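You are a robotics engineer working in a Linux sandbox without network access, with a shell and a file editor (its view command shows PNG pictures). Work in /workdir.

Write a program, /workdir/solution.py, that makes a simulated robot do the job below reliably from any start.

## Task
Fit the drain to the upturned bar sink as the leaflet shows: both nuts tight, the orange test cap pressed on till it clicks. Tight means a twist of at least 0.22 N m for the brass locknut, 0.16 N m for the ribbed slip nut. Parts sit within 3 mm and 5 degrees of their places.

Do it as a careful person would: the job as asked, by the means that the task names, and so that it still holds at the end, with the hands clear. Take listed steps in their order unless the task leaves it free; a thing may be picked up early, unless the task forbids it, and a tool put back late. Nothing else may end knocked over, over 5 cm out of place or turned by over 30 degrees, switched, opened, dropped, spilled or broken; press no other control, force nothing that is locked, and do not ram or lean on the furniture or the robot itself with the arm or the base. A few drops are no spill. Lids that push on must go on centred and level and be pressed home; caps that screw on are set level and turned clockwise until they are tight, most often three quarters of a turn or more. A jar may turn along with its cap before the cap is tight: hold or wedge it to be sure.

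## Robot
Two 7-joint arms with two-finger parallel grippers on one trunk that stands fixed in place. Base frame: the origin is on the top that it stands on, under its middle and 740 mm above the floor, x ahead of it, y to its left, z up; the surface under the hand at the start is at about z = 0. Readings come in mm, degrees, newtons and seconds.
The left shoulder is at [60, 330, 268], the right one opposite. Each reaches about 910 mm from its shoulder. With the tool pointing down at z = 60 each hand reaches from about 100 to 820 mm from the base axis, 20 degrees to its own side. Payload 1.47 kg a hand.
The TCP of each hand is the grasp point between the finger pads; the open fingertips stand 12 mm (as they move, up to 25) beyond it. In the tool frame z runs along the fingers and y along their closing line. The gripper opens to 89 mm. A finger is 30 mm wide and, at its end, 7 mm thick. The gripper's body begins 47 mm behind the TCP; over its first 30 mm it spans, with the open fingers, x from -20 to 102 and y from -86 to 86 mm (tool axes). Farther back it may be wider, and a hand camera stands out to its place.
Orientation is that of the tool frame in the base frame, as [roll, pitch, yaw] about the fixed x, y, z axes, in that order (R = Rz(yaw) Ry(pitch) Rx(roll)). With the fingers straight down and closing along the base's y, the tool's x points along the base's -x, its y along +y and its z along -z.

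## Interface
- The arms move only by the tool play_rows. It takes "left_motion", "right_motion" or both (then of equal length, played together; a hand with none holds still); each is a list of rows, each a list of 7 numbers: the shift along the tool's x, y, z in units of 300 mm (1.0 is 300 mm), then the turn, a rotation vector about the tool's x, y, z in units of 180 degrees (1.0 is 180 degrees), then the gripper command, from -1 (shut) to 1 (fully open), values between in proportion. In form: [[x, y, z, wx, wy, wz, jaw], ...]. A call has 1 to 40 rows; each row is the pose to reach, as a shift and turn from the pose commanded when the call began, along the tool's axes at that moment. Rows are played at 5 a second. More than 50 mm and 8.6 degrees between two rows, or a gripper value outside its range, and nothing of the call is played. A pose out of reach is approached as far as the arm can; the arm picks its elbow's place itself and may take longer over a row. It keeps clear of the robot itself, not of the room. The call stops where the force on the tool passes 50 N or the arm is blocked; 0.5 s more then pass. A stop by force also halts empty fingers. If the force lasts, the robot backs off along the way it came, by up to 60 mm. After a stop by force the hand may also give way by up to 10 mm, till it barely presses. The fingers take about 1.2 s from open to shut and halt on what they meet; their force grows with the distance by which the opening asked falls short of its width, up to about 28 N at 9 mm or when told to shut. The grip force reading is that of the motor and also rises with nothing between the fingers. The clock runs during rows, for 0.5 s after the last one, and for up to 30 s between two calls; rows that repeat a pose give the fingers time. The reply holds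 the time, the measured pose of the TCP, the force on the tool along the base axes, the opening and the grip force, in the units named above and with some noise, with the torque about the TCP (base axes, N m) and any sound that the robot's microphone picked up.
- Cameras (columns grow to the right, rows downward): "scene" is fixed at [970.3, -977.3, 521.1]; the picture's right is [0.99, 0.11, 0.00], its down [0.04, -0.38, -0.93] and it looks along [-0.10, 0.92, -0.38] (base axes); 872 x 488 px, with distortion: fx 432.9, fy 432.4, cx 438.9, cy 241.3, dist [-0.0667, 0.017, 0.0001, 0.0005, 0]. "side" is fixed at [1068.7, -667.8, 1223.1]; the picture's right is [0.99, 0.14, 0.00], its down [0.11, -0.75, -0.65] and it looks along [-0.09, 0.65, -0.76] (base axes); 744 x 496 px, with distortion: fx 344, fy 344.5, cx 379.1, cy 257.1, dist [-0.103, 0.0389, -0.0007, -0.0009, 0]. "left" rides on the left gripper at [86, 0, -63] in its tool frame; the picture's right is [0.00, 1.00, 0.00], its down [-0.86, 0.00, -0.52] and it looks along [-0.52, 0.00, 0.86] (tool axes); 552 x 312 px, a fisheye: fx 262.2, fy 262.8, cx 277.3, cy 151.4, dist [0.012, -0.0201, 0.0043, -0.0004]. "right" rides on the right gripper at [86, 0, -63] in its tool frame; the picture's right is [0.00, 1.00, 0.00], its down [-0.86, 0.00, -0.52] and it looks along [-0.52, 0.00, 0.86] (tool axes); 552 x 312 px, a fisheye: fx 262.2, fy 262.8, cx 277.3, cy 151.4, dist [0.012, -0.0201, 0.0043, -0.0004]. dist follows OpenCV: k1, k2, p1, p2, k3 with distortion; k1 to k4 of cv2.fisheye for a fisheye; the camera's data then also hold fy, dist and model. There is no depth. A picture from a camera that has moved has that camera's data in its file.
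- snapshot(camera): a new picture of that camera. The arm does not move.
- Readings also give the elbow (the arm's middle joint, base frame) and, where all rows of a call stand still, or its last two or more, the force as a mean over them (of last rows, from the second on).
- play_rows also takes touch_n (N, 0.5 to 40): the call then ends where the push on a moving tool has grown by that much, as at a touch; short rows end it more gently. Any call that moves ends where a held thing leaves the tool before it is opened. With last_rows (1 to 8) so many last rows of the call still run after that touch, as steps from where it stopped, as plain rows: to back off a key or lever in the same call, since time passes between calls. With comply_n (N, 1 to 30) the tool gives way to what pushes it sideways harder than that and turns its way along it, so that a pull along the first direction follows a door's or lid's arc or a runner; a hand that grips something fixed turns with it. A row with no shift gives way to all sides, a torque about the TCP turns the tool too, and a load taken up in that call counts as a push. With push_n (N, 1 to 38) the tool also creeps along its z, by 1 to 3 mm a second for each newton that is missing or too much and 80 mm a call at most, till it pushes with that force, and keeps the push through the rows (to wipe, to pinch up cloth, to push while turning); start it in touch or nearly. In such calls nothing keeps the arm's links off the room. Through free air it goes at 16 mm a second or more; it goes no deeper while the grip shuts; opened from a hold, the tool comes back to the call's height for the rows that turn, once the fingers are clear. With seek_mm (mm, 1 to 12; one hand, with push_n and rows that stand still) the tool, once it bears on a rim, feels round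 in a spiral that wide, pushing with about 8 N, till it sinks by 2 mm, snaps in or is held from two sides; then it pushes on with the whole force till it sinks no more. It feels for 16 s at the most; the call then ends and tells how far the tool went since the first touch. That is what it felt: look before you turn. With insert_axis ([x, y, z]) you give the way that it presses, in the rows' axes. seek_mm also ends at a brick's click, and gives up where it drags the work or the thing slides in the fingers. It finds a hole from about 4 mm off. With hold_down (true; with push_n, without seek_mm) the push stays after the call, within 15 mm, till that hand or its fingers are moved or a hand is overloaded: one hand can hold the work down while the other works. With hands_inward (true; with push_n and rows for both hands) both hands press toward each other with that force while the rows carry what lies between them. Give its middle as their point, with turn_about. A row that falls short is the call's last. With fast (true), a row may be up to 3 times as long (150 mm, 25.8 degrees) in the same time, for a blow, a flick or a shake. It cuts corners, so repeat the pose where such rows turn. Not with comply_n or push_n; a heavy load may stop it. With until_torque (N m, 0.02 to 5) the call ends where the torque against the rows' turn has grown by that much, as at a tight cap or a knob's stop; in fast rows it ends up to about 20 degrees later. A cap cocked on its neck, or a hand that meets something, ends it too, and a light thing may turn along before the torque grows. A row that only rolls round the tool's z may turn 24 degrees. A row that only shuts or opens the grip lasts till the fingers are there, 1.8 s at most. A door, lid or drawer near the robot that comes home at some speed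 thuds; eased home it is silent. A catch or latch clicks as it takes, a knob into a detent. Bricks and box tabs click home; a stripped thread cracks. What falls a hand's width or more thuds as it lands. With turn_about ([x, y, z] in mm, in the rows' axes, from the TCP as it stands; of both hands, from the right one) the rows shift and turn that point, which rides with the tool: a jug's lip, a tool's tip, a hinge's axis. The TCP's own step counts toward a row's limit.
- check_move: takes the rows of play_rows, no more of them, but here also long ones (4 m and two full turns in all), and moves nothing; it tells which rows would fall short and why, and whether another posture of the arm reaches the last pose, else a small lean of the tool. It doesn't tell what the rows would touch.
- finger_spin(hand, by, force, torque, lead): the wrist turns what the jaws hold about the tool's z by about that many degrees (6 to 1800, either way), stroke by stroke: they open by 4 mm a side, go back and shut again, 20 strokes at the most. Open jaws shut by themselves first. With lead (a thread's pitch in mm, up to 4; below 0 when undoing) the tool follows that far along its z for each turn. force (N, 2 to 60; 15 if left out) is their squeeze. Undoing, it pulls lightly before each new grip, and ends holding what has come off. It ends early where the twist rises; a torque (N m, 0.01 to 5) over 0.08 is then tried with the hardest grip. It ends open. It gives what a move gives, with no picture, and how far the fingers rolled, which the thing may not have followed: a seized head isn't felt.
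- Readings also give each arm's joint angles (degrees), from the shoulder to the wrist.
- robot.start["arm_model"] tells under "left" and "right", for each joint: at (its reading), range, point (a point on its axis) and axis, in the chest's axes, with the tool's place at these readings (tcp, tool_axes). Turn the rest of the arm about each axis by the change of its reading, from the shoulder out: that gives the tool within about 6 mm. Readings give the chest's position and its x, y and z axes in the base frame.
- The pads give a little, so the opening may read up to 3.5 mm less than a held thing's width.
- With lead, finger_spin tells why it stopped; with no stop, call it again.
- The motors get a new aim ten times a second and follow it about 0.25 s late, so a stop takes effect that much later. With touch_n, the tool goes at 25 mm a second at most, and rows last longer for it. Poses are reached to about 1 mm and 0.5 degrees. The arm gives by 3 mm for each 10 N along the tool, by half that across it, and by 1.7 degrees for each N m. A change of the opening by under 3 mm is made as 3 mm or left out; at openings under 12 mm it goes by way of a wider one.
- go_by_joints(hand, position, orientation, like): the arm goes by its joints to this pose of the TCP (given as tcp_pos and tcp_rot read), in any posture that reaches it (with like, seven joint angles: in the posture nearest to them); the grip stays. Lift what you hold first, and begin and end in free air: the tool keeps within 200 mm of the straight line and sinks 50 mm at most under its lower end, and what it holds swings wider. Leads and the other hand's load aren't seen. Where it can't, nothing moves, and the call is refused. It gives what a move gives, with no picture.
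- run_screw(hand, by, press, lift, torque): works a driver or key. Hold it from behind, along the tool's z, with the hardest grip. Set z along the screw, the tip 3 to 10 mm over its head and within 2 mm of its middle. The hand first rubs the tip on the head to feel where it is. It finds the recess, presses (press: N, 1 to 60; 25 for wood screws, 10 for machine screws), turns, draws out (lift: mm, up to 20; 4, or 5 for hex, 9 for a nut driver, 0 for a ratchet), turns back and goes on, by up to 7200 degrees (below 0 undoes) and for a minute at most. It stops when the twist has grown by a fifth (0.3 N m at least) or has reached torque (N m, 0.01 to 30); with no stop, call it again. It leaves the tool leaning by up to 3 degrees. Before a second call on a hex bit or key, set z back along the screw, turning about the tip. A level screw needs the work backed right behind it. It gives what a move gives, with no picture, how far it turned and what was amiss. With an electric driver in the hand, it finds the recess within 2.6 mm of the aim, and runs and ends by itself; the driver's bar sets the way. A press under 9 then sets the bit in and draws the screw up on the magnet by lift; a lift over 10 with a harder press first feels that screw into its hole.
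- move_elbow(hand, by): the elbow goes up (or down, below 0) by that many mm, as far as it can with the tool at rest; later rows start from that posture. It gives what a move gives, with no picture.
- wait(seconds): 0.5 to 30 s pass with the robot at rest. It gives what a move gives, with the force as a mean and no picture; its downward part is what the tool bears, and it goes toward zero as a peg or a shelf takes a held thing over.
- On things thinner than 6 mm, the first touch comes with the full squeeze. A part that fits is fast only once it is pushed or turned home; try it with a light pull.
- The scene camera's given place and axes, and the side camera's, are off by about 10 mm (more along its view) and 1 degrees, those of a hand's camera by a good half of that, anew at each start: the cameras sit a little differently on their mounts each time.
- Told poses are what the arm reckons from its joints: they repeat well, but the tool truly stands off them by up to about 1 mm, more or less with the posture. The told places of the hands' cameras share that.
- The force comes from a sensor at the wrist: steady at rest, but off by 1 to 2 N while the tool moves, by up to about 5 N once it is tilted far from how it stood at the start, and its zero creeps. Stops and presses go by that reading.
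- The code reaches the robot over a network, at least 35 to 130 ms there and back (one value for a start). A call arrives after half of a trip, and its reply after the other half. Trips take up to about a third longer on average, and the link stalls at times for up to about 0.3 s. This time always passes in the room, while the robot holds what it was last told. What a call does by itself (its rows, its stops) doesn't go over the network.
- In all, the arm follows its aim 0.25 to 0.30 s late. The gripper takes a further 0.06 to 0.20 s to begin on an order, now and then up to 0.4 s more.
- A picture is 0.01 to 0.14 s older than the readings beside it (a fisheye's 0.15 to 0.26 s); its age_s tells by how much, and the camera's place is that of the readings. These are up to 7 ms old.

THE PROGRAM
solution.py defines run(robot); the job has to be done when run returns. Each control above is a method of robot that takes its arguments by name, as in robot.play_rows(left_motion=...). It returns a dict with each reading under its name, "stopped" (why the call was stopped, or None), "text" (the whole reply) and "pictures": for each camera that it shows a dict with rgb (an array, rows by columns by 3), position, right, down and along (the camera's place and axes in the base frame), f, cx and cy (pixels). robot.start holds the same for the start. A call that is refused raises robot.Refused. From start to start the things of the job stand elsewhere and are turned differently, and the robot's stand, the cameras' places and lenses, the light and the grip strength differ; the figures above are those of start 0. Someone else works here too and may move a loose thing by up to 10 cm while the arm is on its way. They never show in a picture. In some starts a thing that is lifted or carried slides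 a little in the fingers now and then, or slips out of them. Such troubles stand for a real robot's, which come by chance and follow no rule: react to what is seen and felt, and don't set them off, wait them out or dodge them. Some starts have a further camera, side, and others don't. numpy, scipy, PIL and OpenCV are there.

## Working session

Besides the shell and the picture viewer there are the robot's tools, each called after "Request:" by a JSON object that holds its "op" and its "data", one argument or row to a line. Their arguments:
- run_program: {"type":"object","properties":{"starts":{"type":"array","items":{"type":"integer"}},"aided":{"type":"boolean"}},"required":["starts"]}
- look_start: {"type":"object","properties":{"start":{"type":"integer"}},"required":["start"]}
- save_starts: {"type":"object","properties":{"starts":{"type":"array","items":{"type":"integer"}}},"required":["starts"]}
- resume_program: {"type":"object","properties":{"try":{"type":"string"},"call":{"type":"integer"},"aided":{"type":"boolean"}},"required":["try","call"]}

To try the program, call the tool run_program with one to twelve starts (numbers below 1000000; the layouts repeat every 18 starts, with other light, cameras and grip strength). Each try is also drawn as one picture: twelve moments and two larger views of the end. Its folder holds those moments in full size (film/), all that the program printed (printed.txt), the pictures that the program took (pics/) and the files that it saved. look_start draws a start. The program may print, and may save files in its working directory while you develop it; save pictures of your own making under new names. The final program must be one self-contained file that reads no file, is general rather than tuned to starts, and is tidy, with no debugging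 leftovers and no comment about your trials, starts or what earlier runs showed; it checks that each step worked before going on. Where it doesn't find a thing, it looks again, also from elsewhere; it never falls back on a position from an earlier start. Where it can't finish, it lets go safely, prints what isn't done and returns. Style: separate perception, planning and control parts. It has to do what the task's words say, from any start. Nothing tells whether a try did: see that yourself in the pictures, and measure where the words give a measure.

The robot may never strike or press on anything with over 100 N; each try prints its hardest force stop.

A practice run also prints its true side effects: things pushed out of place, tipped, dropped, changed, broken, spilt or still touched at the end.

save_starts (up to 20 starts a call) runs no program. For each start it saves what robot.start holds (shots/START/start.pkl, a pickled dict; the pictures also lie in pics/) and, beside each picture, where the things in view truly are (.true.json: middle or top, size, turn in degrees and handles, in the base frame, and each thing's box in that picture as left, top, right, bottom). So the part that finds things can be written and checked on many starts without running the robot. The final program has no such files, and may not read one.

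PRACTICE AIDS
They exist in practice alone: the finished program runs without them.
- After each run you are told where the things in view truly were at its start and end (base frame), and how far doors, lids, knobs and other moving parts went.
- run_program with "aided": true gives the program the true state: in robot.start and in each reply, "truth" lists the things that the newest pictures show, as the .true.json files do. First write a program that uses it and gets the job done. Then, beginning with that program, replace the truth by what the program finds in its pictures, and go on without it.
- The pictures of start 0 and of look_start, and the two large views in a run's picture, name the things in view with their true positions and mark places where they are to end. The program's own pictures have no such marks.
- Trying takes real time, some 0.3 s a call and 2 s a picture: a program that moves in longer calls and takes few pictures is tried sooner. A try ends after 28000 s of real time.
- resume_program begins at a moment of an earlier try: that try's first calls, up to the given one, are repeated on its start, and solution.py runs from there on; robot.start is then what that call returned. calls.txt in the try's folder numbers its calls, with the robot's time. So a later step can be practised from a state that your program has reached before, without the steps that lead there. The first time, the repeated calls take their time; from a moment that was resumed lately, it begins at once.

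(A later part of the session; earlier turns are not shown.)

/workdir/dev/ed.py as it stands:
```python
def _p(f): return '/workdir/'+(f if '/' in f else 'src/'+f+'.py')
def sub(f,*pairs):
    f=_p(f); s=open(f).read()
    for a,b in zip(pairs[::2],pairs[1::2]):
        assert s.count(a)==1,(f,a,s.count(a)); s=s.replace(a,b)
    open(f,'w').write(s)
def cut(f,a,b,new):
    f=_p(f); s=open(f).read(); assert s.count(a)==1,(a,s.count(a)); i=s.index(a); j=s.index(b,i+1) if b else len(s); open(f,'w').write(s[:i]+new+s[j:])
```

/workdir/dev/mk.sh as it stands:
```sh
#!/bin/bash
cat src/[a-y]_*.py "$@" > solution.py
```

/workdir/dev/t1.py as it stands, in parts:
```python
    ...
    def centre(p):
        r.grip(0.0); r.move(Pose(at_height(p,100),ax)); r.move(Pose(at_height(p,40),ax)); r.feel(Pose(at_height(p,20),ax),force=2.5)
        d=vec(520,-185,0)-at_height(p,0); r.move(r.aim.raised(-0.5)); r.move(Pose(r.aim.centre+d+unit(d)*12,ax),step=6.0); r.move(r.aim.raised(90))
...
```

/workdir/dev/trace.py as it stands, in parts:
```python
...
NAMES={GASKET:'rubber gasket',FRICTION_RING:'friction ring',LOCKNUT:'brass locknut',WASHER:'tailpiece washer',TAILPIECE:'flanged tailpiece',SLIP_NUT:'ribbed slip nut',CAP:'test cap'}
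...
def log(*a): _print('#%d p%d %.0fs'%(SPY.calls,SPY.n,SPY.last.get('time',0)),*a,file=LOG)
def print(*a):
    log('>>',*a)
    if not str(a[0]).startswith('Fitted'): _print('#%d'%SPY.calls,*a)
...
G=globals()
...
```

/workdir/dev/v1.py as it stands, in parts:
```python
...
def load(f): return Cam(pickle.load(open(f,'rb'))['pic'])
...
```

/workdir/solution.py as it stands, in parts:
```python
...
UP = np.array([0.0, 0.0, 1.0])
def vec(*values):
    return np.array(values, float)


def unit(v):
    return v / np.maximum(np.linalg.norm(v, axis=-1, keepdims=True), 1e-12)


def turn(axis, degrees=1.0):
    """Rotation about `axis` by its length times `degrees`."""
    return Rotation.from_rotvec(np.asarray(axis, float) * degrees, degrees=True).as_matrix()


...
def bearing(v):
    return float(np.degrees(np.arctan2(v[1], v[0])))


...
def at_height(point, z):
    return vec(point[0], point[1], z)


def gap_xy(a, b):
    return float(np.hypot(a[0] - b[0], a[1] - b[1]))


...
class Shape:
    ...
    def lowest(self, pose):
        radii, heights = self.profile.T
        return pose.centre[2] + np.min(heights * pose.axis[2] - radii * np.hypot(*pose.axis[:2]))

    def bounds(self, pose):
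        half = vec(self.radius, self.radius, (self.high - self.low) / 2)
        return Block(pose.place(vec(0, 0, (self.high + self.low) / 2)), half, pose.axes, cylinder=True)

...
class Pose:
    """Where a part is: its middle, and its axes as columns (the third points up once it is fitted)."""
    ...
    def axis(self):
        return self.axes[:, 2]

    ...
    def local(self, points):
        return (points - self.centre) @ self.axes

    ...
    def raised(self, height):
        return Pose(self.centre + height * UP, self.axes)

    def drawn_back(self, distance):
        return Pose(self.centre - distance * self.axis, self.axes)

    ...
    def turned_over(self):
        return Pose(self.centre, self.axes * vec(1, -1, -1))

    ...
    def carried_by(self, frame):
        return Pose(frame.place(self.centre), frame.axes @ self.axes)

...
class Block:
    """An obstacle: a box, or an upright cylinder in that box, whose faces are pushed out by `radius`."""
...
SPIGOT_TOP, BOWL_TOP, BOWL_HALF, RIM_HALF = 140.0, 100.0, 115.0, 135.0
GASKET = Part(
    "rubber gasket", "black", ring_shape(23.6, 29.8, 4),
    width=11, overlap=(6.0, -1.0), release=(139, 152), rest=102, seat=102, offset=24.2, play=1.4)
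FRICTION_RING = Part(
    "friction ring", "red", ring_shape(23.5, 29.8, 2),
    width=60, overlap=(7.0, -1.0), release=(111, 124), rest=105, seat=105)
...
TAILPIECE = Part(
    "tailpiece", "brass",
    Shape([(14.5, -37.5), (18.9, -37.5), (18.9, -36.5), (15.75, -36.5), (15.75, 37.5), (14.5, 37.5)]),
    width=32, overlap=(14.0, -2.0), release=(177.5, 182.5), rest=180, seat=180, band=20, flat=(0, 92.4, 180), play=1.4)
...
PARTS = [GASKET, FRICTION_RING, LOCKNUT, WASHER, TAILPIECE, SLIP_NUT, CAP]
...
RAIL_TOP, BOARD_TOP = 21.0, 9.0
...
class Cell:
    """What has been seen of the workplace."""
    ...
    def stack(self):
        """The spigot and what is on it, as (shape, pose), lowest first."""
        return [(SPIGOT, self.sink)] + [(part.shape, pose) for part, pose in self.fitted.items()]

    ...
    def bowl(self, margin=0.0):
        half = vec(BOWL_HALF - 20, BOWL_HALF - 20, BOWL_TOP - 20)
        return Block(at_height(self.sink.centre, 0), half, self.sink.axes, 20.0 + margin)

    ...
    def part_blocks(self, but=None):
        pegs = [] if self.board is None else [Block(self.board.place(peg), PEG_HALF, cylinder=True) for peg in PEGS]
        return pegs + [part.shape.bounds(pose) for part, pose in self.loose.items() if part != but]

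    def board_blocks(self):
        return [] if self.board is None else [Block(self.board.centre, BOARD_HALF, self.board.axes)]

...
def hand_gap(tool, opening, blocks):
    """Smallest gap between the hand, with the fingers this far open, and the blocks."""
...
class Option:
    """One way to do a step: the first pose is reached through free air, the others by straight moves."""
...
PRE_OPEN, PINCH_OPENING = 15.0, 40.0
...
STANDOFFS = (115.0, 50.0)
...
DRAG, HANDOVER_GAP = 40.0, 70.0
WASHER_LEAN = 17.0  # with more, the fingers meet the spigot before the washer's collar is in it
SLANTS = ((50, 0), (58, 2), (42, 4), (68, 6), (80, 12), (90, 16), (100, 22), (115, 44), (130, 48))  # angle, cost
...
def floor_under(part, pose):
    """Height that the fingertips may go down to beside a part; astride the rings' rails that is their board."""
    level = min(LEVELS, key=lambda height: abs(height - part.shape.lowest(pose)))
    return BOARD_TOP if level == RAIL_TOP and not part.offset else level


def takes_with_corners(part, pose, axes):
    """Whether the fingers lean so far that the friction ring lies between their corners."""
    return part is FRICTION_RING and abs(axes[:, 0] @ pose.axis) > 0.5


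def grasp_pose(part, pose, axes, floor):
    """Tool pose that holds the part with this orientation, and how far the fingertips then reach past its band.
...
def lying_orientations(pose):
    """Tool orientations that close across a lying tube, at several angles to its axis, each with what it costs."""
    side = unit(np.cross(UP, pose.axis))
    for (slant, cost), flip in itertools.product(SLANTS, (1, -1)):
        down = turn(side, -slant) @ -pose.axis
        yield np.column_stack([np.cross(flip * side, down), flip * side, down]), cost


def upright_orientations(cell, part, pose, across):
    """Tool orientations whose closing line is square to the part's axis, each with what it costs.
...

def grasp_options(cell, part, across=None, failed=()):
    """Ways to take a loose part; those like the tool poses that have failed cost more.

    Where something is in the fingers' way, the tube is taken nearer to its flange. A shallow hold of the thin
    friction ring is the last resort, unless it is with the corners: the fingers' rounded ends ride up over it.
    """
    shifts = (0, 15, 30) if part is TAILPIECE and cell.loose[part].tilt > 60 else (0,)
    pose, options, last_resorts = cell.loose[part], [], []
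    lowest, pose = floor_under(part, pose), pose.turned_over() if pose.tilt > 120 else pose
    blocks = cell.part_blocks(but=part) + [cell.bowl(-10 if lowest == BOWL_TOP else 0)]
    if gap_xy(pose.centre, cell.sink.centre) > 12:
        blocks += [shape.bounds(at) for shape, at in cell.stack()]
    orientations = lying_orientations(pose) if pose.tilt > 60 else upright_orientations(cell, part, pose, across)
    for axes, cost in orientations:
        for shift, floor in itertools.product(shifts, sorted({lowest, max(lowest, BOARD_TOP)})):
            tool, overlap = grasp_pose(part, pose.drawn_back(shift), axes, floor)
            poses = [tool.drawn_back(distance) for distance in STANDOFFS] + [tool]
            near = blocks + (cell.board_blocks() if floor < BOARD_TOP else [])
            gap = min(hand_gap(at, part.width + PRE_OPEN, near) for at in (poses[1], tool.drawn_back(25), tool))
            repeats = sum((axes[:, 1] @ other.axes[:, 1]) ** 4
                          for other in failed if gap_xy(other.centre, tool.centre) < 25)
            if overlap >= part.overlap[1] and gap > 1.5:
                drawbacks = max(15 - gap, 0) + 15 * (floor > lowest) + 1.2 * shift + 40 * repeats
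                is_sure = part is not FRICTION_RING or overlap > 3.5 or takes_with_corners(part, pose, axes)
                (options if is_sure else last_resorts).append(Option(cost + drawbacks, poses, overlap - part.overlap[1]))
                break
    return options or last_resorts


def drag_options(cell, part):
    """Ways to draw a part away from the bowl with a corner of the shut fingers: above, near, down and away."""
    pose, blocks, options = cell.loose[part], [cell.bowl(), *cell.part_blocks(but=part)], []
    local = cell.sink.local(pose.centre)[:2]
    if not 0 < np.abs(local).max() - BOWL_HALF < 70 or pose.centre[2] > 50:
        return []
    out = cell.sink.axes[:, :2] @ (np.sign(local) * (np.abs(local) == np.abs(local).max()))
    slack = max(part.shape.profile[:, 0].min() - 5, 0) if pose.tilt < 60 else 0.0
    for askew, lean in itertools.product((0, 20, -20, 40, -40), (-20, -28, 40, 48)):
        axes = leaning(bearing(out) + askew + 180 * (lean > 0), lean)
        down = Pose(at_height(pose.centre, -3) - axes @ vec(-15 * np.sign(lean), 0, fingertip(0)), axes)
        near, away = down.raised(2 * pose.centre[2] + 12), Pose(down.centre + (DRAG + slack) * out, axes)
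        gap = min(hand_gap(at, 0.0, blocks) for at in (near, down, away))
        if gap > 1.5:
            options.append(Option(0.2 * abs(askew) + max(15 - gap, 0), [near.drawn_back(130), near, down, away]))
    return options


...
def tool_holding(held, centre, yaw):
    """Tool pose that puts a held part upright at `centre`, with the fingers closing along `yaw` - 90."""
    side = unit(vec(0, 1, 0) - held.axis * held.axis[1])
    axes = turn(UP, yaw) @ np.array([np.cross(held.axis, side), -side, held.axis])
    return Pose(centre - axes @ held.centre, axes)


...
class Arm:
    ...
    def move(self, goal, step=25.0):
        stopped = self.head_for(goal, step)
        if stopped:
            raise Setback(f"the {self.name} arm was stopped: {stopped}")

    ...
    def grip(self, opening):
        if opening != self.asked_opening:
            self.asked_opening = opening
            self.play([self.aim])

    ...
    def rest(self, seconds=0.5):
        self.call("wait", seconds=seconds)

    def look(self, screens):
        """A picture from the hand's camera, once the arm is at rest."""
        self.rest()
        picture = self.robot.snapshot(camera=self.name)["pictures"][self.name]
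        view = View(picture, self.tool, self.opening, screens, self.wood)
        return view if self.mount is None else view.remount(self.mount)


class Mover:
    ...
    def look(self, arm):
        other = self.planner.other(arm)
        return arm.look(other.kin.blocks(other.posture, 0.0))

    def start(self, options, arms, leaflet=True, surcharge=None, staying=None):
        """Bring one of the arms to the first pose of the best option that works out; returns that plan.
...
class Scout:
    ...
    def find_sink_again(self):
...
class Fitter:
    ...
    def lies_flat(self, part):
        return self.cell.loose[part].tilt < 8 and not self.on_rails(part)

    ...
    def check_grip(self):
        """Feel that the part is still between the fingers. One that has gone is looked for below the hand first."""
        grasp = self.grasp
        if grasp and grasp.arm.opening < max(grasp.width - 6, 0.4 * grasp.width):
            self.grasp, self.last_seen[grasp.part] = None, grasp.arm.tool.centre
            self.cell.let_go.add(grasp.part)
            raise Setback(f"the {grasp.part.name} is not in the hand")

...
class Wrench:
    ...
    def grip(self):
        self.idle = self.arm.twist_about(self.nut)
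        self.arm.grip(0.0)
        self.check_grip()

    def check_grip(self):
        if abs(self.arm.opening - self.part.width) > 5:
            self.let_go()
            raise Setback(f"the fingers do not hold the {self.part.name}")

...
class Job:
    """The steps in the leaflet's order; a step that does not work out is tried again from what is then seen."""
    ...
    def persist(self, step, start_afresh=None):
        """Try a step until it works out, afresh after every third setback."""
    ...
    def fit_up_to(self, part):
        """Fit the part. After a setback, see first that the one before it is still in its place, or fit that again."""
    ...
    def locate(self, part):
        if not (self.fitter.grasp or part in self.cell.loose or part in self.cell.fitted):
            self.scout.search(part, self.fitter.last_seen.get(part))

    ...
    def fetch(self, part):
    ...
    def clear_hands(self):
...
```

```bash
cd /workdir && python - <<'E'
import sys; sys.path.insert(0,'dev')
from ed import *
sub('f_grasp','''                is_sure = part is not FRICTION_RING or overlap > 3.5 or takes_with_corners(part, pose, axes)
                (options if is_sure else last_resorts).append(Option(cost + drawbacks, poses, overlap - part.overlap[1]))
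''','''                shallow = part is FRICTION_RING and overlap < 3.5 and not takes_with_corners(part, pose, axes)
                (last_resorts if shallow else options).append(Option(cost + drawbacks, poses, overlap - part.overlap[1]))
''')
sub('f_grasp','''                (last_resorts if shallow else options).append(Option(cost + drawbacks, poses, overlap - part.overlap[1]))
''','''                option = Option(cost + drawbacks, poses, overlap - part.overlap[1])
                (last_resorts if shallow else options).append(option)
''')
E
dev/mk.sh; cat > dev/opt.py <<'E'
import sys,glob,pickle,re; sys.path.insert(0,'/workdir')
from solution import *
np.set_printoptions(precision=1,suppress=True,linewidth=200)
def cell_of(st):
    P=lambda p:p and Pose(*p)
    return Cell(bench=P(st['bench']),leaflet=P(st['leaflet']),sink=P(st['sink']),board=P(st['board']),loose={PARTS[k]:P(v) for k,v in st['loose'].items()},fitted={PARTS[k]:P(v) for k,v in st['fitted'].items()},unhooked=True)
for run in sys.argv[1:]:
    last=None
    for f in sorted(glob.glob(f'runs/{run}/p_*.pkl')):
        d=pickle.load(open(f,'rb')); c=cell_of(d['state'])
        if FRICTION_RING not in c.loose or 'look_closer' not in d['tag'] and 'take' not in d['tag']: continue
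        p=c.loose[FRICTION_RING]
        if abs(FRICTION_RING.shape.lowest(p)-21)<3 or (last is not None and np.linalg.norm(last-p.centre)<6): continue
        last=p.centre
        o=sorted(grasp_options(c,FRICTION_RING),key=lambda o:o.cost)
        ax=p.axis if p.tilt<90 else -p.axis
        desc=lambda o:'c%.0f ov%.1f rel%.0f tool%.0f x%.0f'%(o.cost,o.scope-1,np.degrees(np.arcsin(o.poses[-1].axes[:,0]@ax)),180-o.poses[-1].tilt,o.poses[-1].local(p.centre)[0])
        print(run[-3:],f[-13:-10],c.board.local(p.centre),'t%.0f'%p.tilt,len(o),' | '.join(desc(x) for x in o[:6:2]))
E
python dev/opt.py 086_start108 086_start114 086_start118 086_start116 086_start111 086_start109
```

```text
108 021 [-582.3  -70.4   16.9] t1 111 c0 ov7.0 rel0 tool1 x-0 | c0 ov7.0 rel0 tool1 x-0 | c0 ov7.0 rel-0 tool1 x0
108 022 [-582.7  -69.3   10. ] t0 41 c32 ov0.2 rel36 tool36 x-14 | c32 ov0.2 rel-36 tool36 x14 | c32 ov0.2 rel36 tool36 x-14
108 028 [-580.3  -62.3   16.7] t1 111 c0 ov7.0 rel0 tool1 x0 | c0 ov7.0 rel-0 tool1 x0 | c0 ov7.0 rel-0 tool1 x-0
108 029 [-580.4  -61.2   10. ] t0 40 c32 ov0.2 rel36 tool36 x-14 | c32 ov0.2 rel-36 tool36 x14 | c32 ov0.2 rel36 tool36 x-14
108 034 [-602.4  -48.    10. ] t0 44 c32 ov0.2 rel36 tool36 x-14 | c32 ov0.2 rel-36 tool36 x14 | c32 ov0.2 rel36 tool36 x-14
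108 038 [-505.   -11.4   17. ] t2 28 c1 ov6.9 rel-0 tool2 x0 | c1 ov6.4 rel-0 tool2 x0 | c2 ov6.7 rel-0 tool2 x-0
108 039 [-508.4  -11.4    1. ] t0 14 c32 ov0.2 rel36 tool36 x-14 | c32 ov0.2 rel-36 tool36 x14 | c32 ov0.2 rel-36 tool36 x14
108 046 [-531.6   -0.4   19.2] t1 94 c0 ov7.0 rel-0 tool1 x-0 | c1 ov7.0 rel-0 tool1 x-0 | c1 ov7.0 rel-0 tool1 x-0
108 047 [-530.7    2.2    7. ] t12 18 c12 ov6.0 rel-12 tool1 x0 | c14 ov3.9 rel-12 tool4 x0 | c33 ov0.2 rel36 tool25 x-1
108 053 [-530.1   22.9    6.3] t10 19 c12 ov5.1 rel-12 tool2 x-0 | c33 ov0.2 rel36 tool26 x-3 | c35 ov0.2 rel36 tool27 x-7
108 056 [-527.8   33.5    6.2] t10 19 c12 ov5.0 rel-12 tool2 x0 | c33 ov0.2 rel36 tool26 x-3 | c35 ov0.2 rel36 tool27 x-7
108 064 [-545.8   15.9   19.1] t1 67 c0 ov7.0 rel0 tool1 x0 | c0 ov7.0 rel0 tool1 x-0 | c0 ov7.0 rel0 tool1 x-0
108 065 [-544.8   16.7    8.2] t14 31 c5 ov4.0 rel0 tool14 x-0 | c13 ov6.2 rel-12 tool3 x-0 | c15 ov4.2 rel-12 tool6 x0
114 021 [-510.6  -58.1   18.9] t1 75 c1 ov7.0 rel0 tool1 x0 | c1 ov7.0 rel0 tool1 x0 | c1 ov7.0 rel-0 tool1 x-0
114 022 [-508.   -55.5    7.9] t13 21 c14 ov4.4 rel-12 tool5 x0 | c16 ov6.5 rel-12 tool2 x-0 | c23 ov4.1 rel-24 tool11 x-0
114 024 [-508.9  -76.5    7.8] t13 23 c15 ov4.0 rel-12 tool6 x0 | c16 ov6.9 rel-12 tool1 x-0 | c22 ov4.4 rel-24 tool11 x0
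114 026 [-508.9  -77.    14.1] t0 31 c0 ov5.1 rel0 tool0 x0 | c0 ov5.0 rel0 tool0 x0 | c0 ov5.0 rel0 tool0 x0
114 027 [-510.4  -77.     7.6] t13 25 c13 ov6.1 rel-12 tool2 x-0 | c14 ov4.7 rel-12 tool4 x-0 | c22 ov3.9 rel-24 tool12 x0
114 030 [-507.7  -68.9    7.5] t13 22 c14 ov4.0 rel-12 tool5 x0 | c15 ov6.6 rel-12 tool1 x0 | c23 ov3.8 rel-24 tool12 x0
114 034 [-503.7  -89.9   19. ] t0 78 c0 ov7.0 rel-0 tool0 x-0 | c0 ov7.0 rel-0 tool0 x-0 | c0 ov7.0 rel-0 tool0 x0
114 035 [-503.2  -88.5    6.7] t11 23 c14 ov4.1 rel-12 tool4 x-0 | c16 ov4.9 rel-12 tool3 x-0 | c33 ov0.2 rel-36 tool25 x0
114 037 [-503.2  -80.8    6.4] t10 21 c15 ov3.5 rel-12 tool4 x-0 | c15 ov5.4 rel-12 tool2 x-0 | c33 ov0.2 rel-36 tool26 x2
114 039 [-528.1  -75.4   10. ] t0 28 c32 ov0.2 rel36 tool36 x-14 | c32 ov0.2 rel36 tool36 x-14 | c32 ov0.2 rel36 tool36 x-14
114 045 [-515.3 -109.5    8.3] t14 31 c12 ov6.9 rel-12 tool3 x-0 | c13 ov6.2 rel-12 tool3 x0 | c15 ov4.2 rel-12 tool6 x-0
114 047 [-502.4 -114.4    6.2] t10 27 c9 ov3.6 rel-0 tool10 x-0 | c13 ov4.1 rel-12 tool3 x0 | c23 ov3.9 rel12 tool4 x0
114 050 [-515.1 -106.2    7.8] t13 33 c12 ov6.6 rel-12 tool2 x0 | c12 ov6.1 rel-12 tool2 x0 | c15 ov4.2 rel-12 tool5 x-0
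114 053 [-508.4 -100.     6.7] t11 27 c11 ov6.2 rel-12 tool1 x-0 | c13 ov4.2 rel-12 tool4 x0 | c33 ov0.2 rel-36 tool25 x0
114 058 [-509.6 -102.1   19. ] t1 85 c1 ov7.0 rel-0 tool1 x-0 | c1 ov7.0 rel-0 tool1 x-0 | c1 ov7.0 rel-0 tool1 x0
114 059 [-508.2  -99.5    6.1] t10 27 c11 ov5.6 rel-12 tool2 x0 | c13 ov3.8 rel-12 tool4 x-0 | c32 ov0.2 rel-36 tool26 x2
118 021 [-488.3  -54.9   15.9] t2 21 c7 ov5.5 rel0 tool2 x0 | c8 ov5.7 rel0 tool2 x0 | c11 ov5.4 rel-0 tool2 x0
118 022 [-490.5  -53.4    1. ] t0 14 c32 ov0.2 rel36 tool36 x-14 | c32 ov0.2 rel36 tool36 x-14 | c32 ov0.2 rel-36 tool36 x14
118 024 [-535.3  -53.5    9.7] t0 33 c32 ov0.2 rel36 tool36 x-14 | c32 ov0.2 rel36 tool36 x-14 | c32 ov0.2 rel-36 tool36 x14
118 027 [-532.3  -72.1    7.6] t13 29 c0 ov3.9 rel-0 tool13 x-0 | c13 ov5.6 rel-12 tool3 x0 | c15 ov3.6 rel-12 tool6 x-0
118 033 [-537.3  -72.7   18.4] t1 103 c0 ov7.0 rel-0 tool1 x0 | c0 ov7.0 rel0 tool1 x0 | c0 ov7.0 rel-0 tool1 x0
118 034 [-536.3  -70.2    7.5] t13 28 c0 ov4.3 rel-0 tool13 x0 | c13 ov5.3 rel-12 tool3 x-0 | c22 ov4.6 rel24 tool11 x0
118 036 [-545.6  -49.1    7.8] t13 27 c0 ov4.1 rel0 tool13 x-0 | c13 ov5.7 rel-12 tool3 x-0 | c15 ov3.8 rel-12 tool6 x0
118 051 [-557.7  -79.7   12.3] t23 36 c1 ov5.9 rel-0 tool23 x-0 | c12 ov7.0 rel-12 tool11 x0 | c14 ov7.0 rel-12 tool11 x0
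118 064 [-553.5  -89.9   12.6] t23 35 c0 ov7.0 rel0 tool23 x0 | c15 ov6.1 rel-12 tool12 x0 | c21 ov7.0 rel12 tool11 x0
118 070 [-549.1  -95.5   12.5] t23 36 c1 ov6.4 rel-0 tool23 x-0 | c12 ov7.0 rel-12 tool11 x-0 | c16 ov5.3 rel-12 tool12 x-0
118 073 [-543.5  -92.    12.3] t23 30 c0 ov6.9 rel-0 tool23 x0 | c15 ov6.2 rel-12 tool11 x-0 | c22 ov7.0 rel-24 tool1 x-0
118 076 [-541.4  -65.9    8.3] t14 32 c1 ov4.0 rel-0 tool14 x-0 | c13 ov6.1 rel-12 tool3 x-0 | c15 ov4.1 rel-12 tool6 x-0
118 084 [-512.9  -38.3    1. ] t0 17 c32 ov0.2 rel36 tool36 x-14 | c32 ov0.2 rel36 tool36 x-14 | c32 ov0.2 rel36 tool36 x-14
116 023 [-431.1  -88.    15.7] t2 13 c21 ov4.0 rel-12 tool10 x0 | c23 ov3.6 rel-12 tool10 x0 | c33 ov0.2 rel-36 tool34 x4
116 024 [-428.9  -88.4    2.9] t4 6 c33 ov0.2 rel-36 tool40 x11 | c36 ov0.2 rel36 tool39 x-11 | c38 ov0.2 rel36 tool39 x-12
116 027 [-519.8  -88.5   19.6] t19 32 c3 ov5.5 rel-0 tool19 x-0 | c11 ov7.0 rel-12 tool7 x0 | c14 ov6.2 rel-12 tool8 x-0
116 030 [-536.1 -135.     7. ] t12 41 c0 ov3.7 rel0 tool12 x-0 | c11 ov6.6 rel12 tool1 x-0 | c13 ov5.2 rel-12 tool3 x-0
116 034 [-534.1 -137.5   15.9] t1 81 c0 ov6.5 rel-0 tool1 x0 | c0 ov6.4 rel-0 tool1 x-0 | c0 ov6.2 rel0 tool1 x-0
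116 035 [-534.9 -136.6    6.4] t10 41 c0 ov3.5 rel0 tool10 x0 | c11 ov5.7 rel-12 tool2 x-0 | c13 ov4.3 rel-12 tool3 x-0
116 040 [-401.9 -152.5   16. ] t1 36 c5 ov6.6 rel0 tool1 x0 | c8 ov6.6 rel-0 tool1 x-0 | c9 ov6.6 rel0 tool1 x0
116 041 [-402.  -153.3    1. ] t0 18 c32 ov0.2 rel36 tool36 x-14 | c32 ov0.2 rel36 tool36 x-14 | c32 ov0.2 rel36 tool36 x-14
116 043 [-492.1 -109.1   11.7] t0 28 c32 ov0.2 rel36 tool36 x-11 | c32 ov0.2 rel36 tool36 x-11 | c32 ov0.2 rel36 tool36 x-11
116 047 [-491.3 -105.1   18.5] t1 85 c0 ov7.0 rel0 tool1 x0 | c0 ov7.0 rel-0 tool1 x-0 | c1 ov7.0 rel-0 tool1 x0
116 048 [-491.2 -103.7    7.7] t13 33 c1 ov3.8 rel0 tool13 x-0 | c12 ov6.0 rel-12 tool3 x0 | c13 ov3.8 rel-0 tool13 x0
116 054 [-483.7  -80.2    7.9] t13 28 c13 ov5.8 rel-12 tool3 x-0 | c20 ov5.0 rel-12 tool4 x0 | c25 ov4.0 rel-12 tool6 x-0
116 063 [-479.2 -140.8   15.7] t1 56 c0 ov6.4 rel0 tool1 x0 | c0 ov6.4 rel0 tool1 x0 | c0 ov6.3 rel-0 tool1 x0
116 064 [-478.  -141.8    1. ] t0 26 c32 ov0.2 rel36 tool36 x-14 | c32 ov0.2 rel36 tool36 x-14 | c32 ov0.2 rel36 tool36 x-14
111 021 [-454.9  -97.2   99.6] t1 13 c33 ov-0.6 rel36 tool35 x-15 | c33 ov-0.7 rel-36 tool35 x15 | c33 ov-0.8 rel36 tool35 x-15
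111 024 [-536.8 -157.     5.6] t0 0 
111 031 [-289.8  281.    16.3] t2 53 c0 ov6.7 rel-0 tool2 x0 | c0 ov6.3 rel-0 tool2 x-0 | c1 ov6.1 rel0 tool2 x0
111 032 [-290.  284.    1.] t0 24 c32 ov0.2 rel-36 tool36 x14 | c32 ov0.2 rel-36 tool36 x14 | c32 ov0.2 rel36 tool36 x-14
111 034 [-307.9  283.9    1. ] t0 28 c32 ov0.2 rel-36 tool36 x14 | c32 ov0.2 rel-36 tool36 x14 | c32 ov0.2 rel-36 tool36 x14
111 036 [-266.5  300.1    9.4] t0 26 c32 ov0.2 rel-36 tool36 x15 | c32 ov0.2 rel36 tool36 x-15 | c32 ov0.2 rel-36 tool36 x15
111 041 [-283.1  299.7    6.7] t11 28 c5 ov3.8 rel-0 tool11 x0 | c11 ov6.4 rel-12 tool1 x-0 | c13 ov4.7 rel12 tool3 x-0
111 044 [-287.3  294.3    6.2] t10 30 c6 ov3.5 rel0 tool10 x-0 | c11 ov5.6 rel12 tool2 x0 | c13 ov3.8 rel-12 tool4 x-0
111 049 [-309.1  284.1   16.8] t1 88 c0 ov7.0 rel0 tool1 x0 | c0 ov7.0 rel0 tool1 x-0 | c1 ov7.0 rel0 tool1 x-0
111 050 [-308.5  283.8    7. ] t12 30 c8 ov3.9 rel0 tool12 x0 | c12 ov6.6 rel-12 tool1 x-0 | c13 ov5.0 rel-12 tool3 x0
109 025 [-461.6  -28.3   16.1] t3 19 c10 ov5.7 rel0 tool3 x-0 | c12 ov5.4 rel0 tool3 x-0 | c33 ov0.2 rel-36 tool39 x5
109 026 [-464.4  -27.3    1. ] t0 13 c32 ov0.2 rel-36 tool36 x14 | c32 ov0.2 rel36 tool36 x-14 | c32 ov0.2 rel36 tool36 x-14
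109 028 [-510.5  -23.6    5.9] t0 0 
109 033 [-500.6  -15.4    1. ] t0 21 c32 ov0.2 rel36 tool36 x-14 | c32 ov0.2 rel36 tool36 x-14 | c32 ov0.2 rel-36 tool36 x14
109 040 [-456.6  -10.3   16.5] t2 12 c16 ov3.7 rel-12 tool11 x0 | c34 ov0.2 rel-36 tool35 x4 | c34 ov0.2 rel-36 tool36 x5
109 041 [-456.6   -7.8    1. ] t0 8 c32 ov0.2 rel36 tool36 x-14 | c33 ov0.2 rel-36 tool36 x14 | c40 ov0.2 rel-36 tool36 x14
109 043 [-501.7   -4.2    1.3] t0 20 c32 ov0.2 rel36 tool36 x-13 | c32 ov0.2 rel36 tool36 x-13 | c32 ov0.2 rel36 tool36 x-13
```

```bash
cd /workdir && python - <<'E'
import sys; sys.path.insert(0,'dev')
from ed import *
cut('f_grasp','def grasp_options(cell, part, across=None, failed=()):','def drag_options(cell, part):',
'''def ledge_under(part, pose):
    """The board whose edge the friction ring may lie across if it is aslant, as far under it as there is room."""
    if part is not FRICTION_RING or pose.tilt < FLAT:
        return []
    edge = (pose.centre[2] + part.shape.low - BOARD_TOP) / np.tan(np.radians(pose.tilt))
    downhill = turn(UP, bearing(pose.axis))
    return [Block(at_height(pose.centre + (edge - 50) * downhill[:, 0], 0), vec(50, 50, BOARD_TOP), downhill)]


def grasp_shifts(part, pose, axes):
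    """Where a part is taken if something is in the fingers' way: the tube nearer to its flange, a ring downhill."""
    if part is TAILPIECE and pose.tilt > 60:
        return np.outer((0, 15, 30), -pose.axis)
    if ledge_under(part, pose) and abs(axes[2, 0]) < 0.15:
        return np.outer((0, 5, 10), axes[:, 0] * np.sign(axes[:2, 0] @ pose.axis[:2]))
    return np.zeros((1, 3))


def grasp_options(cell, part, across=None, failed=()):
    """Ways to take a loose part; those like the tool poses that have failed cost more.

    The fingers' rounded ends ride up over the thin friction ring, so a shallow hold of it is the last resort, unless
    it is with their corners.
    """
    pose, options, last_resorts = cell.loose[part], [], []
    lowest, pose = floor_under(part, pose), pose.turned_over() if pose.tilt > 120 else pose
    blocks = cell.part_blocks(but=part) + [cell.bowl(-10 if lowest == BOWL_TOP else 0)]
    if gap_xy(pose.centre, cell.sink.centre) > 12:
        blocks += [shape.bounds(at) for shape, at in cell.stack()]
    boards, floors = cell.board_blocks() + ledge_under(part, pose), sorted({lowest, max(lowest, BOARD_TOP)})
    orientations = lying_orientations(pose) if pose.tilt > 60 else upright_orientations(cell, part, pose, across)
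    for axes, cost in orientations:
        for shift, floor in itertools.product(grasp_shifts(part, pose, axes), floors):
            tool, overlap = grasp_pose(part, Pose(pose.centre + shift, pose.axes), axes, floor)
            poses = [tool.drawn_back(distance) for distance in STANDOFFS] + [tool]
            near = blocks + (boards if floor < BOARD_TOP else [])
            gap = min(hand_gap(at, part.width + PRE_OPEN, near) for at in (poses[1], tool.drawn_back(25), tool))
            repeats = sum((axes[:, 1] @ other.axes[:, 1]) ** 4
                          for other in failed if gap_xy(other.centre, tool.centre) < 25)
            if overlap < part.overlap[1] or gap <= 1.5:
                continue
            drawbacks = max(15 - gap, 0) + 15 * (floor > lowest) + 1.2 * np.linalg.norm(shift) + 40 * repeats
            option = Option(cost + drawbacks, poses, overlap - part.overlap[1])
            if part is not FRICTION_RING or overlap > 3.0 or takes_with_corners(part, pose, axes):
                options.append(option)
                break
            last_resorts.append(option)
    return options or last_resorts


''')
sub('f_grasp','WASHER_LEAN = 17.0 ','FLAT = 8.0          # a part that is tilted less is taken to lie flat\nWASHER_LEAN = 17.0 ')
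sub('j_fitter','return self.cell.loose[part].tilt < 8 and','return self.cell.loose[part].tilt < FLAT and')
E
dev/mk.sh; awk 'length>120{print FILENAME": "FNR": "length}' solution.py; sed -i 's/c.board.local(p.centre)/p.centre/' dev/opt.py; python dev/opt.py 086_start108 086_start114 086_start118 086_start116 086_start111 | grep -v " t[0-3] "
```

```text
108 047 [ 484.5 -173.2    7. ] t12 15 c14 ov3.2 rel0 tool12 x-0 | c35 ov5.8 rel-12 tool2 x10 | c44 ov-0.5 rel-36 tool36 x15
108 053 [ 465.8 -172.9    6.3] t10 15 c27 ov5.3 rel-12 tool2 x5 | c39 ov3.7 rel-12 tool5 x10 | c45 ov-0.3 rel-36 tool36 x15
108 056 [ 455.2 -170.5    6.2] t10 18 c24 ov5.0 rel-12 tool2 x0 | c37 ov3.7 rel-12 tool4 x10 | c45 ov0.2 rel36 tool26 x-3
108 065 [ 471.2 -188.4    8.2] t14 22 c14 ov3.1 rel-0 tool14 x-0 | c28 ov4.9 rel-12 tool5 x-0 | c44 ov0.2 rel-36 tool30 x14
114 022 [ 545.4 -151.8    7.9] t13 13 c27 ov4.4 rel-12 tool5 x0 | c45 ov0.2 rel36 tool30 x-13 | c45 ov0.2 rel36 tool30 x-13
114 024 [ 566.4 -152.8    7.8] t13 16 c27 ov4.0 rel-12 tool6 x0 | c44 ov-0.2 rel36 tool34 x-15 | c45 ov0.2 rel36 tool31 x-14
114 027 [ 566.9 -154.3    7.6] t13 18 c27 ov4.0 rel-12 tool5 x-0 | c44 ov0.0 rel36 tool34 x-15 | c45 ov0.2 rel-36 tool30 x13
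114 030 [ 558.8 -151.6    7.5] t13 15 c28 ov4.0 rel-12 tool5 x0 | c45 ov0.2 rel-36 tool30 x13 | c45 ov0.2 rel36 tool30 x-13
114 035 [ 578.4 -147.2    6.7] t11 17 c27 ov6.2 rel-12 tool1 x5 | c36 ov5.1 rel-12 tool3 x10 | c45 ov-0.1 rel-36 tool34 x15
114 037 [ 570.7 -147.1    6.4] t10 17 c25 ov5.4 rel-12 tool2 x-0 | c38 ov3.9 rel-12 tool4 x10 | c45 ov0.1 rel-36 tool34 x15
114 045 [ 599.3 -159.4    8.3] t14 22 c27 ov4.2 rel-12 tool6 x-0 | c43 ov-1.0 rel36 tool37 x-15 | c43 ov-0.3 rel-36 tool34 x15
114 047 [ 604.3 -146.5    6.2] t10 23 c9 ov3.6 rel-0 tool10 x-0 | c32 ov4.2 rel-12 tool3 x5 | c34 ov4.3 rel12 tool4 x-10
114 050 [ 596.1 -159.2    7.8] t13 21 c27 ov4.2 rel-12 tool5 x-0 | c43 ov-0.7 rel-36 tool37 x15 | c44 ov-0.1 rel-36 tool33 x15
114 053 [ 589.9 -152.4    6.7] t11 21 c27 ov6.3 rel-12 tool1 x5 | c36 ov5.1 rel-12 tool3 x10 | c44 ov-0.5 rel36 tool37 x-15
114 059 [ 590.4 -150.8    6.1] t10 23 c18 ov5.6 rel-12 tool2 x0 | c31 ov4.0 rel-12 tool4 x5 | c42 ov0.2 rel-36 tool26 x2
118 027 [ 560.8 -173.6    7.6] t13 18 c27 ov3.6 rel-12 tool6 x-0 | c44 ov-0.4 rel36 tool34 x-15 | c44 ov0.2 rel-36 tool32 x15
118 034 [ 559.7 -174.7    7.5] t13 19 c27 ov3.1 rel-12 tool7 x-0 | c32 ov7.0 rel-12 tool1 x10 | c44 ov-0.5 rel36 tool35 x-15
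118 036 [ 538.6 -183.9    7.8] t13 17 c27 ov3.8 rel-12 tool6 x0 | c32 ov3.0 rel-12 tool7 x5 | c43 ov-0.6 rel36 tool35 x-15
118 051 [ 566.6 -199.9   12.3] t23 22 c35 ov3.0 rel12 tool13 x-5 | c43 ov3.1 rel-24 tool14 x5 | c44 ov0.2 rel36 tool27 x-12
118 064 [ 576.8 -195.7   12.6] t23 22 c32 ov3.0 rel-12 tool14 x-0 | c37 ov3.3 rel24 tool1 x0 | c44 ov0.2 rel-36 tool26 x9
118 070 [ 582.4 -191.3   12.5] t23 20 c42 ov3.0 rel24 tool14 x-0 | c44 ov0.2 rel-36 tool27 x11 | c45 ov0.2 rel36 tool25 x-8
118 073 [ 578.8 -185.7   12.3] t23 20 c32 ov3.1 rel-12 tool14 x0 | c43 ov3.5 rel-24 tool13 x0 | c44 ov0.2 rel-36 tool25 x9
118 076 [ 552.8 -183.7    8.3] t14 23 c14 ov3.1 rel0 tool14 x-0 | c27 ov4.1 rel12 tool6 x0 | c38 ov3.0 rel-12 tool8 x10
116 024 [579.8 -70.1   2.9] t4 6 c33 ov0.2 rel-36 tool40 x11 | c36 ov0.2 rel36 tool39 x-11 | c38 ov0.2 rel36 tool39 x-12
116 027 [ 580.2 -161.1   19.6] t19 38 c3 ov3.3 rel-0 tool19 x0 | c3 ov5.5 rel-0 tool19 x-0 | c11 ov7.0 rel-12 tool7 x0
116 030 [ 626.7 -177.2    7. ] t12 31 c27 ov3.0 rel-12 tool6 x0 | c29 ov6.6 rel12 tool1 x-5 | c38 ov5.3 rel-12 tool3 x10
116 035 [ 628.3 -176.     6.4] t10 37 c10 ov3.5 rel-0 tool10 x-0 | c22 ov5.7 rel-12 tool2 x-0 | c34 ov4.6 rel-12 tool3 x10
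116 048 [ 591.8 -132.2    7.7] t13 24 c14 ov3.8 rel-0 tool13 x0 | c27 ov4.0 rel-12 tool6 x-0 | c36 ov6.6 rel-12 tool1 x10
116 054 [ 568.4 -124.6    7.9] t13 22 c27 ov4.0 rel-12 tool6 x-0 | c32 ov3.0 rel-12 tool7 x5 | c43 ov-0.8 rel36 tool39 x-15
111 041 [ 598.9 -185.4    6.7] t11 23 c12 ov3.8 rel0 tool11 x-0 | c26 ov6.5 rel-12 tool1 x5 | c37 ov4.9 rel12 tool3 x-10
111 044 [ 604.8 -181.9    6.2] t10 26 c8 ov3.5 rel0 tool10 x0 | c20 ov5.6 rel12 tool2 x0 | c31 ov4.3 rel12 tool3 x-5
111 050 [ 604.3 -181.6    7. ] t12 20 c13 ov3.9 rel-0 tool12 x-0 | c28 ov6.7 rel-12 tool1 x5 | c33 ov3.1 rel-12 tool6 x5
```

```bash
cd /workdir && cat > dev/rehearse3.py <<'E'

# ---- practice only: let the friction ring go near the edge of its board, to rehearse the recovery
def run3(job):
    job.MOST_SETBACKS=8; G['print']=lambda *a:log('>>',*a)
    job.persist(job.scout.survey); job.persist(job.mover.unhook,job.scout.survey); job.persist(job.scout.calibrate_left,job.scout.survey)
    f,cell,m,part=job.fitter,job.cell,job.mover,FRICTION_RING
    job.persist(lambda: job.fit_up_to(GASKET),job.start_afresh)
    def get():
        f.check_grip()
        if job.scout.sink_lost: job.scout.find_sink_again()
        job.locate(part)
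        if part not in cell.fitted: job.fetch(part)
    job.persist(get,job.start_afresh); home=f.grasp.origin.centre
    way=unit(at_height(cell.sink.centre-home,0)); rng=np.random.default_rng(int(abs(home[0])*1000))
    for k in range(3):
        try:
            g=f.grasp; arm=g.arm; spot=home+way*rng.uniform(42,62)+np.cross(UP,way)*rng.uniform(-25,25)
            now=g.held.carried_by(arm.tool)
            m.start([Option(0,[tool_holding(g.held,at_height(spot,150),y),tool_holding(g.held,at_height(spot,55),y)]) for y in range(0,360,30) if hand_gap(tool_holding(g.held,at_height(spot,55),y),75,[cell.bowl()]+cell.part_blocks())>5],[arm])
            arm.move(arm.aim.raised(-95)); arm.grip(g.part.width+12); arm.rest(2.0); arm.move(arm.aim.raised(90)); arm.grip(0.0); m.look(arm)
            r=SPY.r.snapshot(camera='scene'); SPY.T.update({t['name']:t for t in r.get('truth',[]) or []}); t=SPY.T[NAMES[part]]
            first='%s t%s'%(vec(*t['centre']).astype(int),t['tilt']); log('DROPPED',first); said=[]; p0=SPY.n
            G['print']=lambda *a:(log('>>',*a),said.append(str(a[0])[9:].replace(part.name,'P')[:24]))
            try: job.persist(get,job.start_afresh); res='OK'
            except job.MISHAPS as e: res='FAIL '+str(e)[:40]
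            _print('p%d'%p0,first,res,said[1:])
            if res!='OK' or not f.grasp: break
        except job.MISHAPS as e: _print('rehearsal broke',e); break
    G['print']=lambda *a:_print('>>',*a)
    try: job.persist(lambda: job.fit_up_to(part),job.start_afresh)
    except job.MISHAPS as e: _print('STOP',e)
    job.clear_hands()
Job.run=run3
E
dev/mk.sh dev/trace.py dev/rehearse3.py && python -c "import ast;ast.parse(open('solution.py').read())"; python - <<'E'
import pickle,glob,numpy as np
for s in (108,114,118,116,111):
    fs=sorted(glob.glob(f'/workdir/runs/086_start{s}/p_*.pkl'))
    st=pickle.load(open(fs[11],'rb'))['state']; print(s,st['sink'][0].round(),{k:v[0].round() for k,v in st['loose'].items() if k<3})
E
```

```text
108 [492.  37. 140.] {1: array([ 541., -307.,   22.]), 2: array([ 449., -258.,   27.]), 0: array([ 609., -224.,   23.])}
114 [479.  42. 140.] {1: array([ 518., -284.,   22.]), 2: array([ 430., -228.,   27.]), 0: array([ 590., -205.,   23.])}
118 [476.  29. 140.] {1: array([ 528., -318.,   22.]), 2: array([ 434., -270.,   27.]), 0: array([ 589., -232.,   23.])}
116 [500.  78. 140.] {2: array([ 408., -165.,   27.]), 1: array([ 484., -238.,   22.]), 0: array([ 568., -174.,   23.])}
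111 [497.  12. 140.] {1: array([ 487., -334.,   22.]), 2: array([ 390., -293.,   26.]), 0: array([ 543., -243.,   23.])}
```

```bash
cd /workdir && sed -i 's/rng.uniform(42,62)/rng.uniform(120,145)/' dev/rehearse3.py && dev/mk.sh dev/trace.py dev/rehearse3.py
```

```text
(no output)
```

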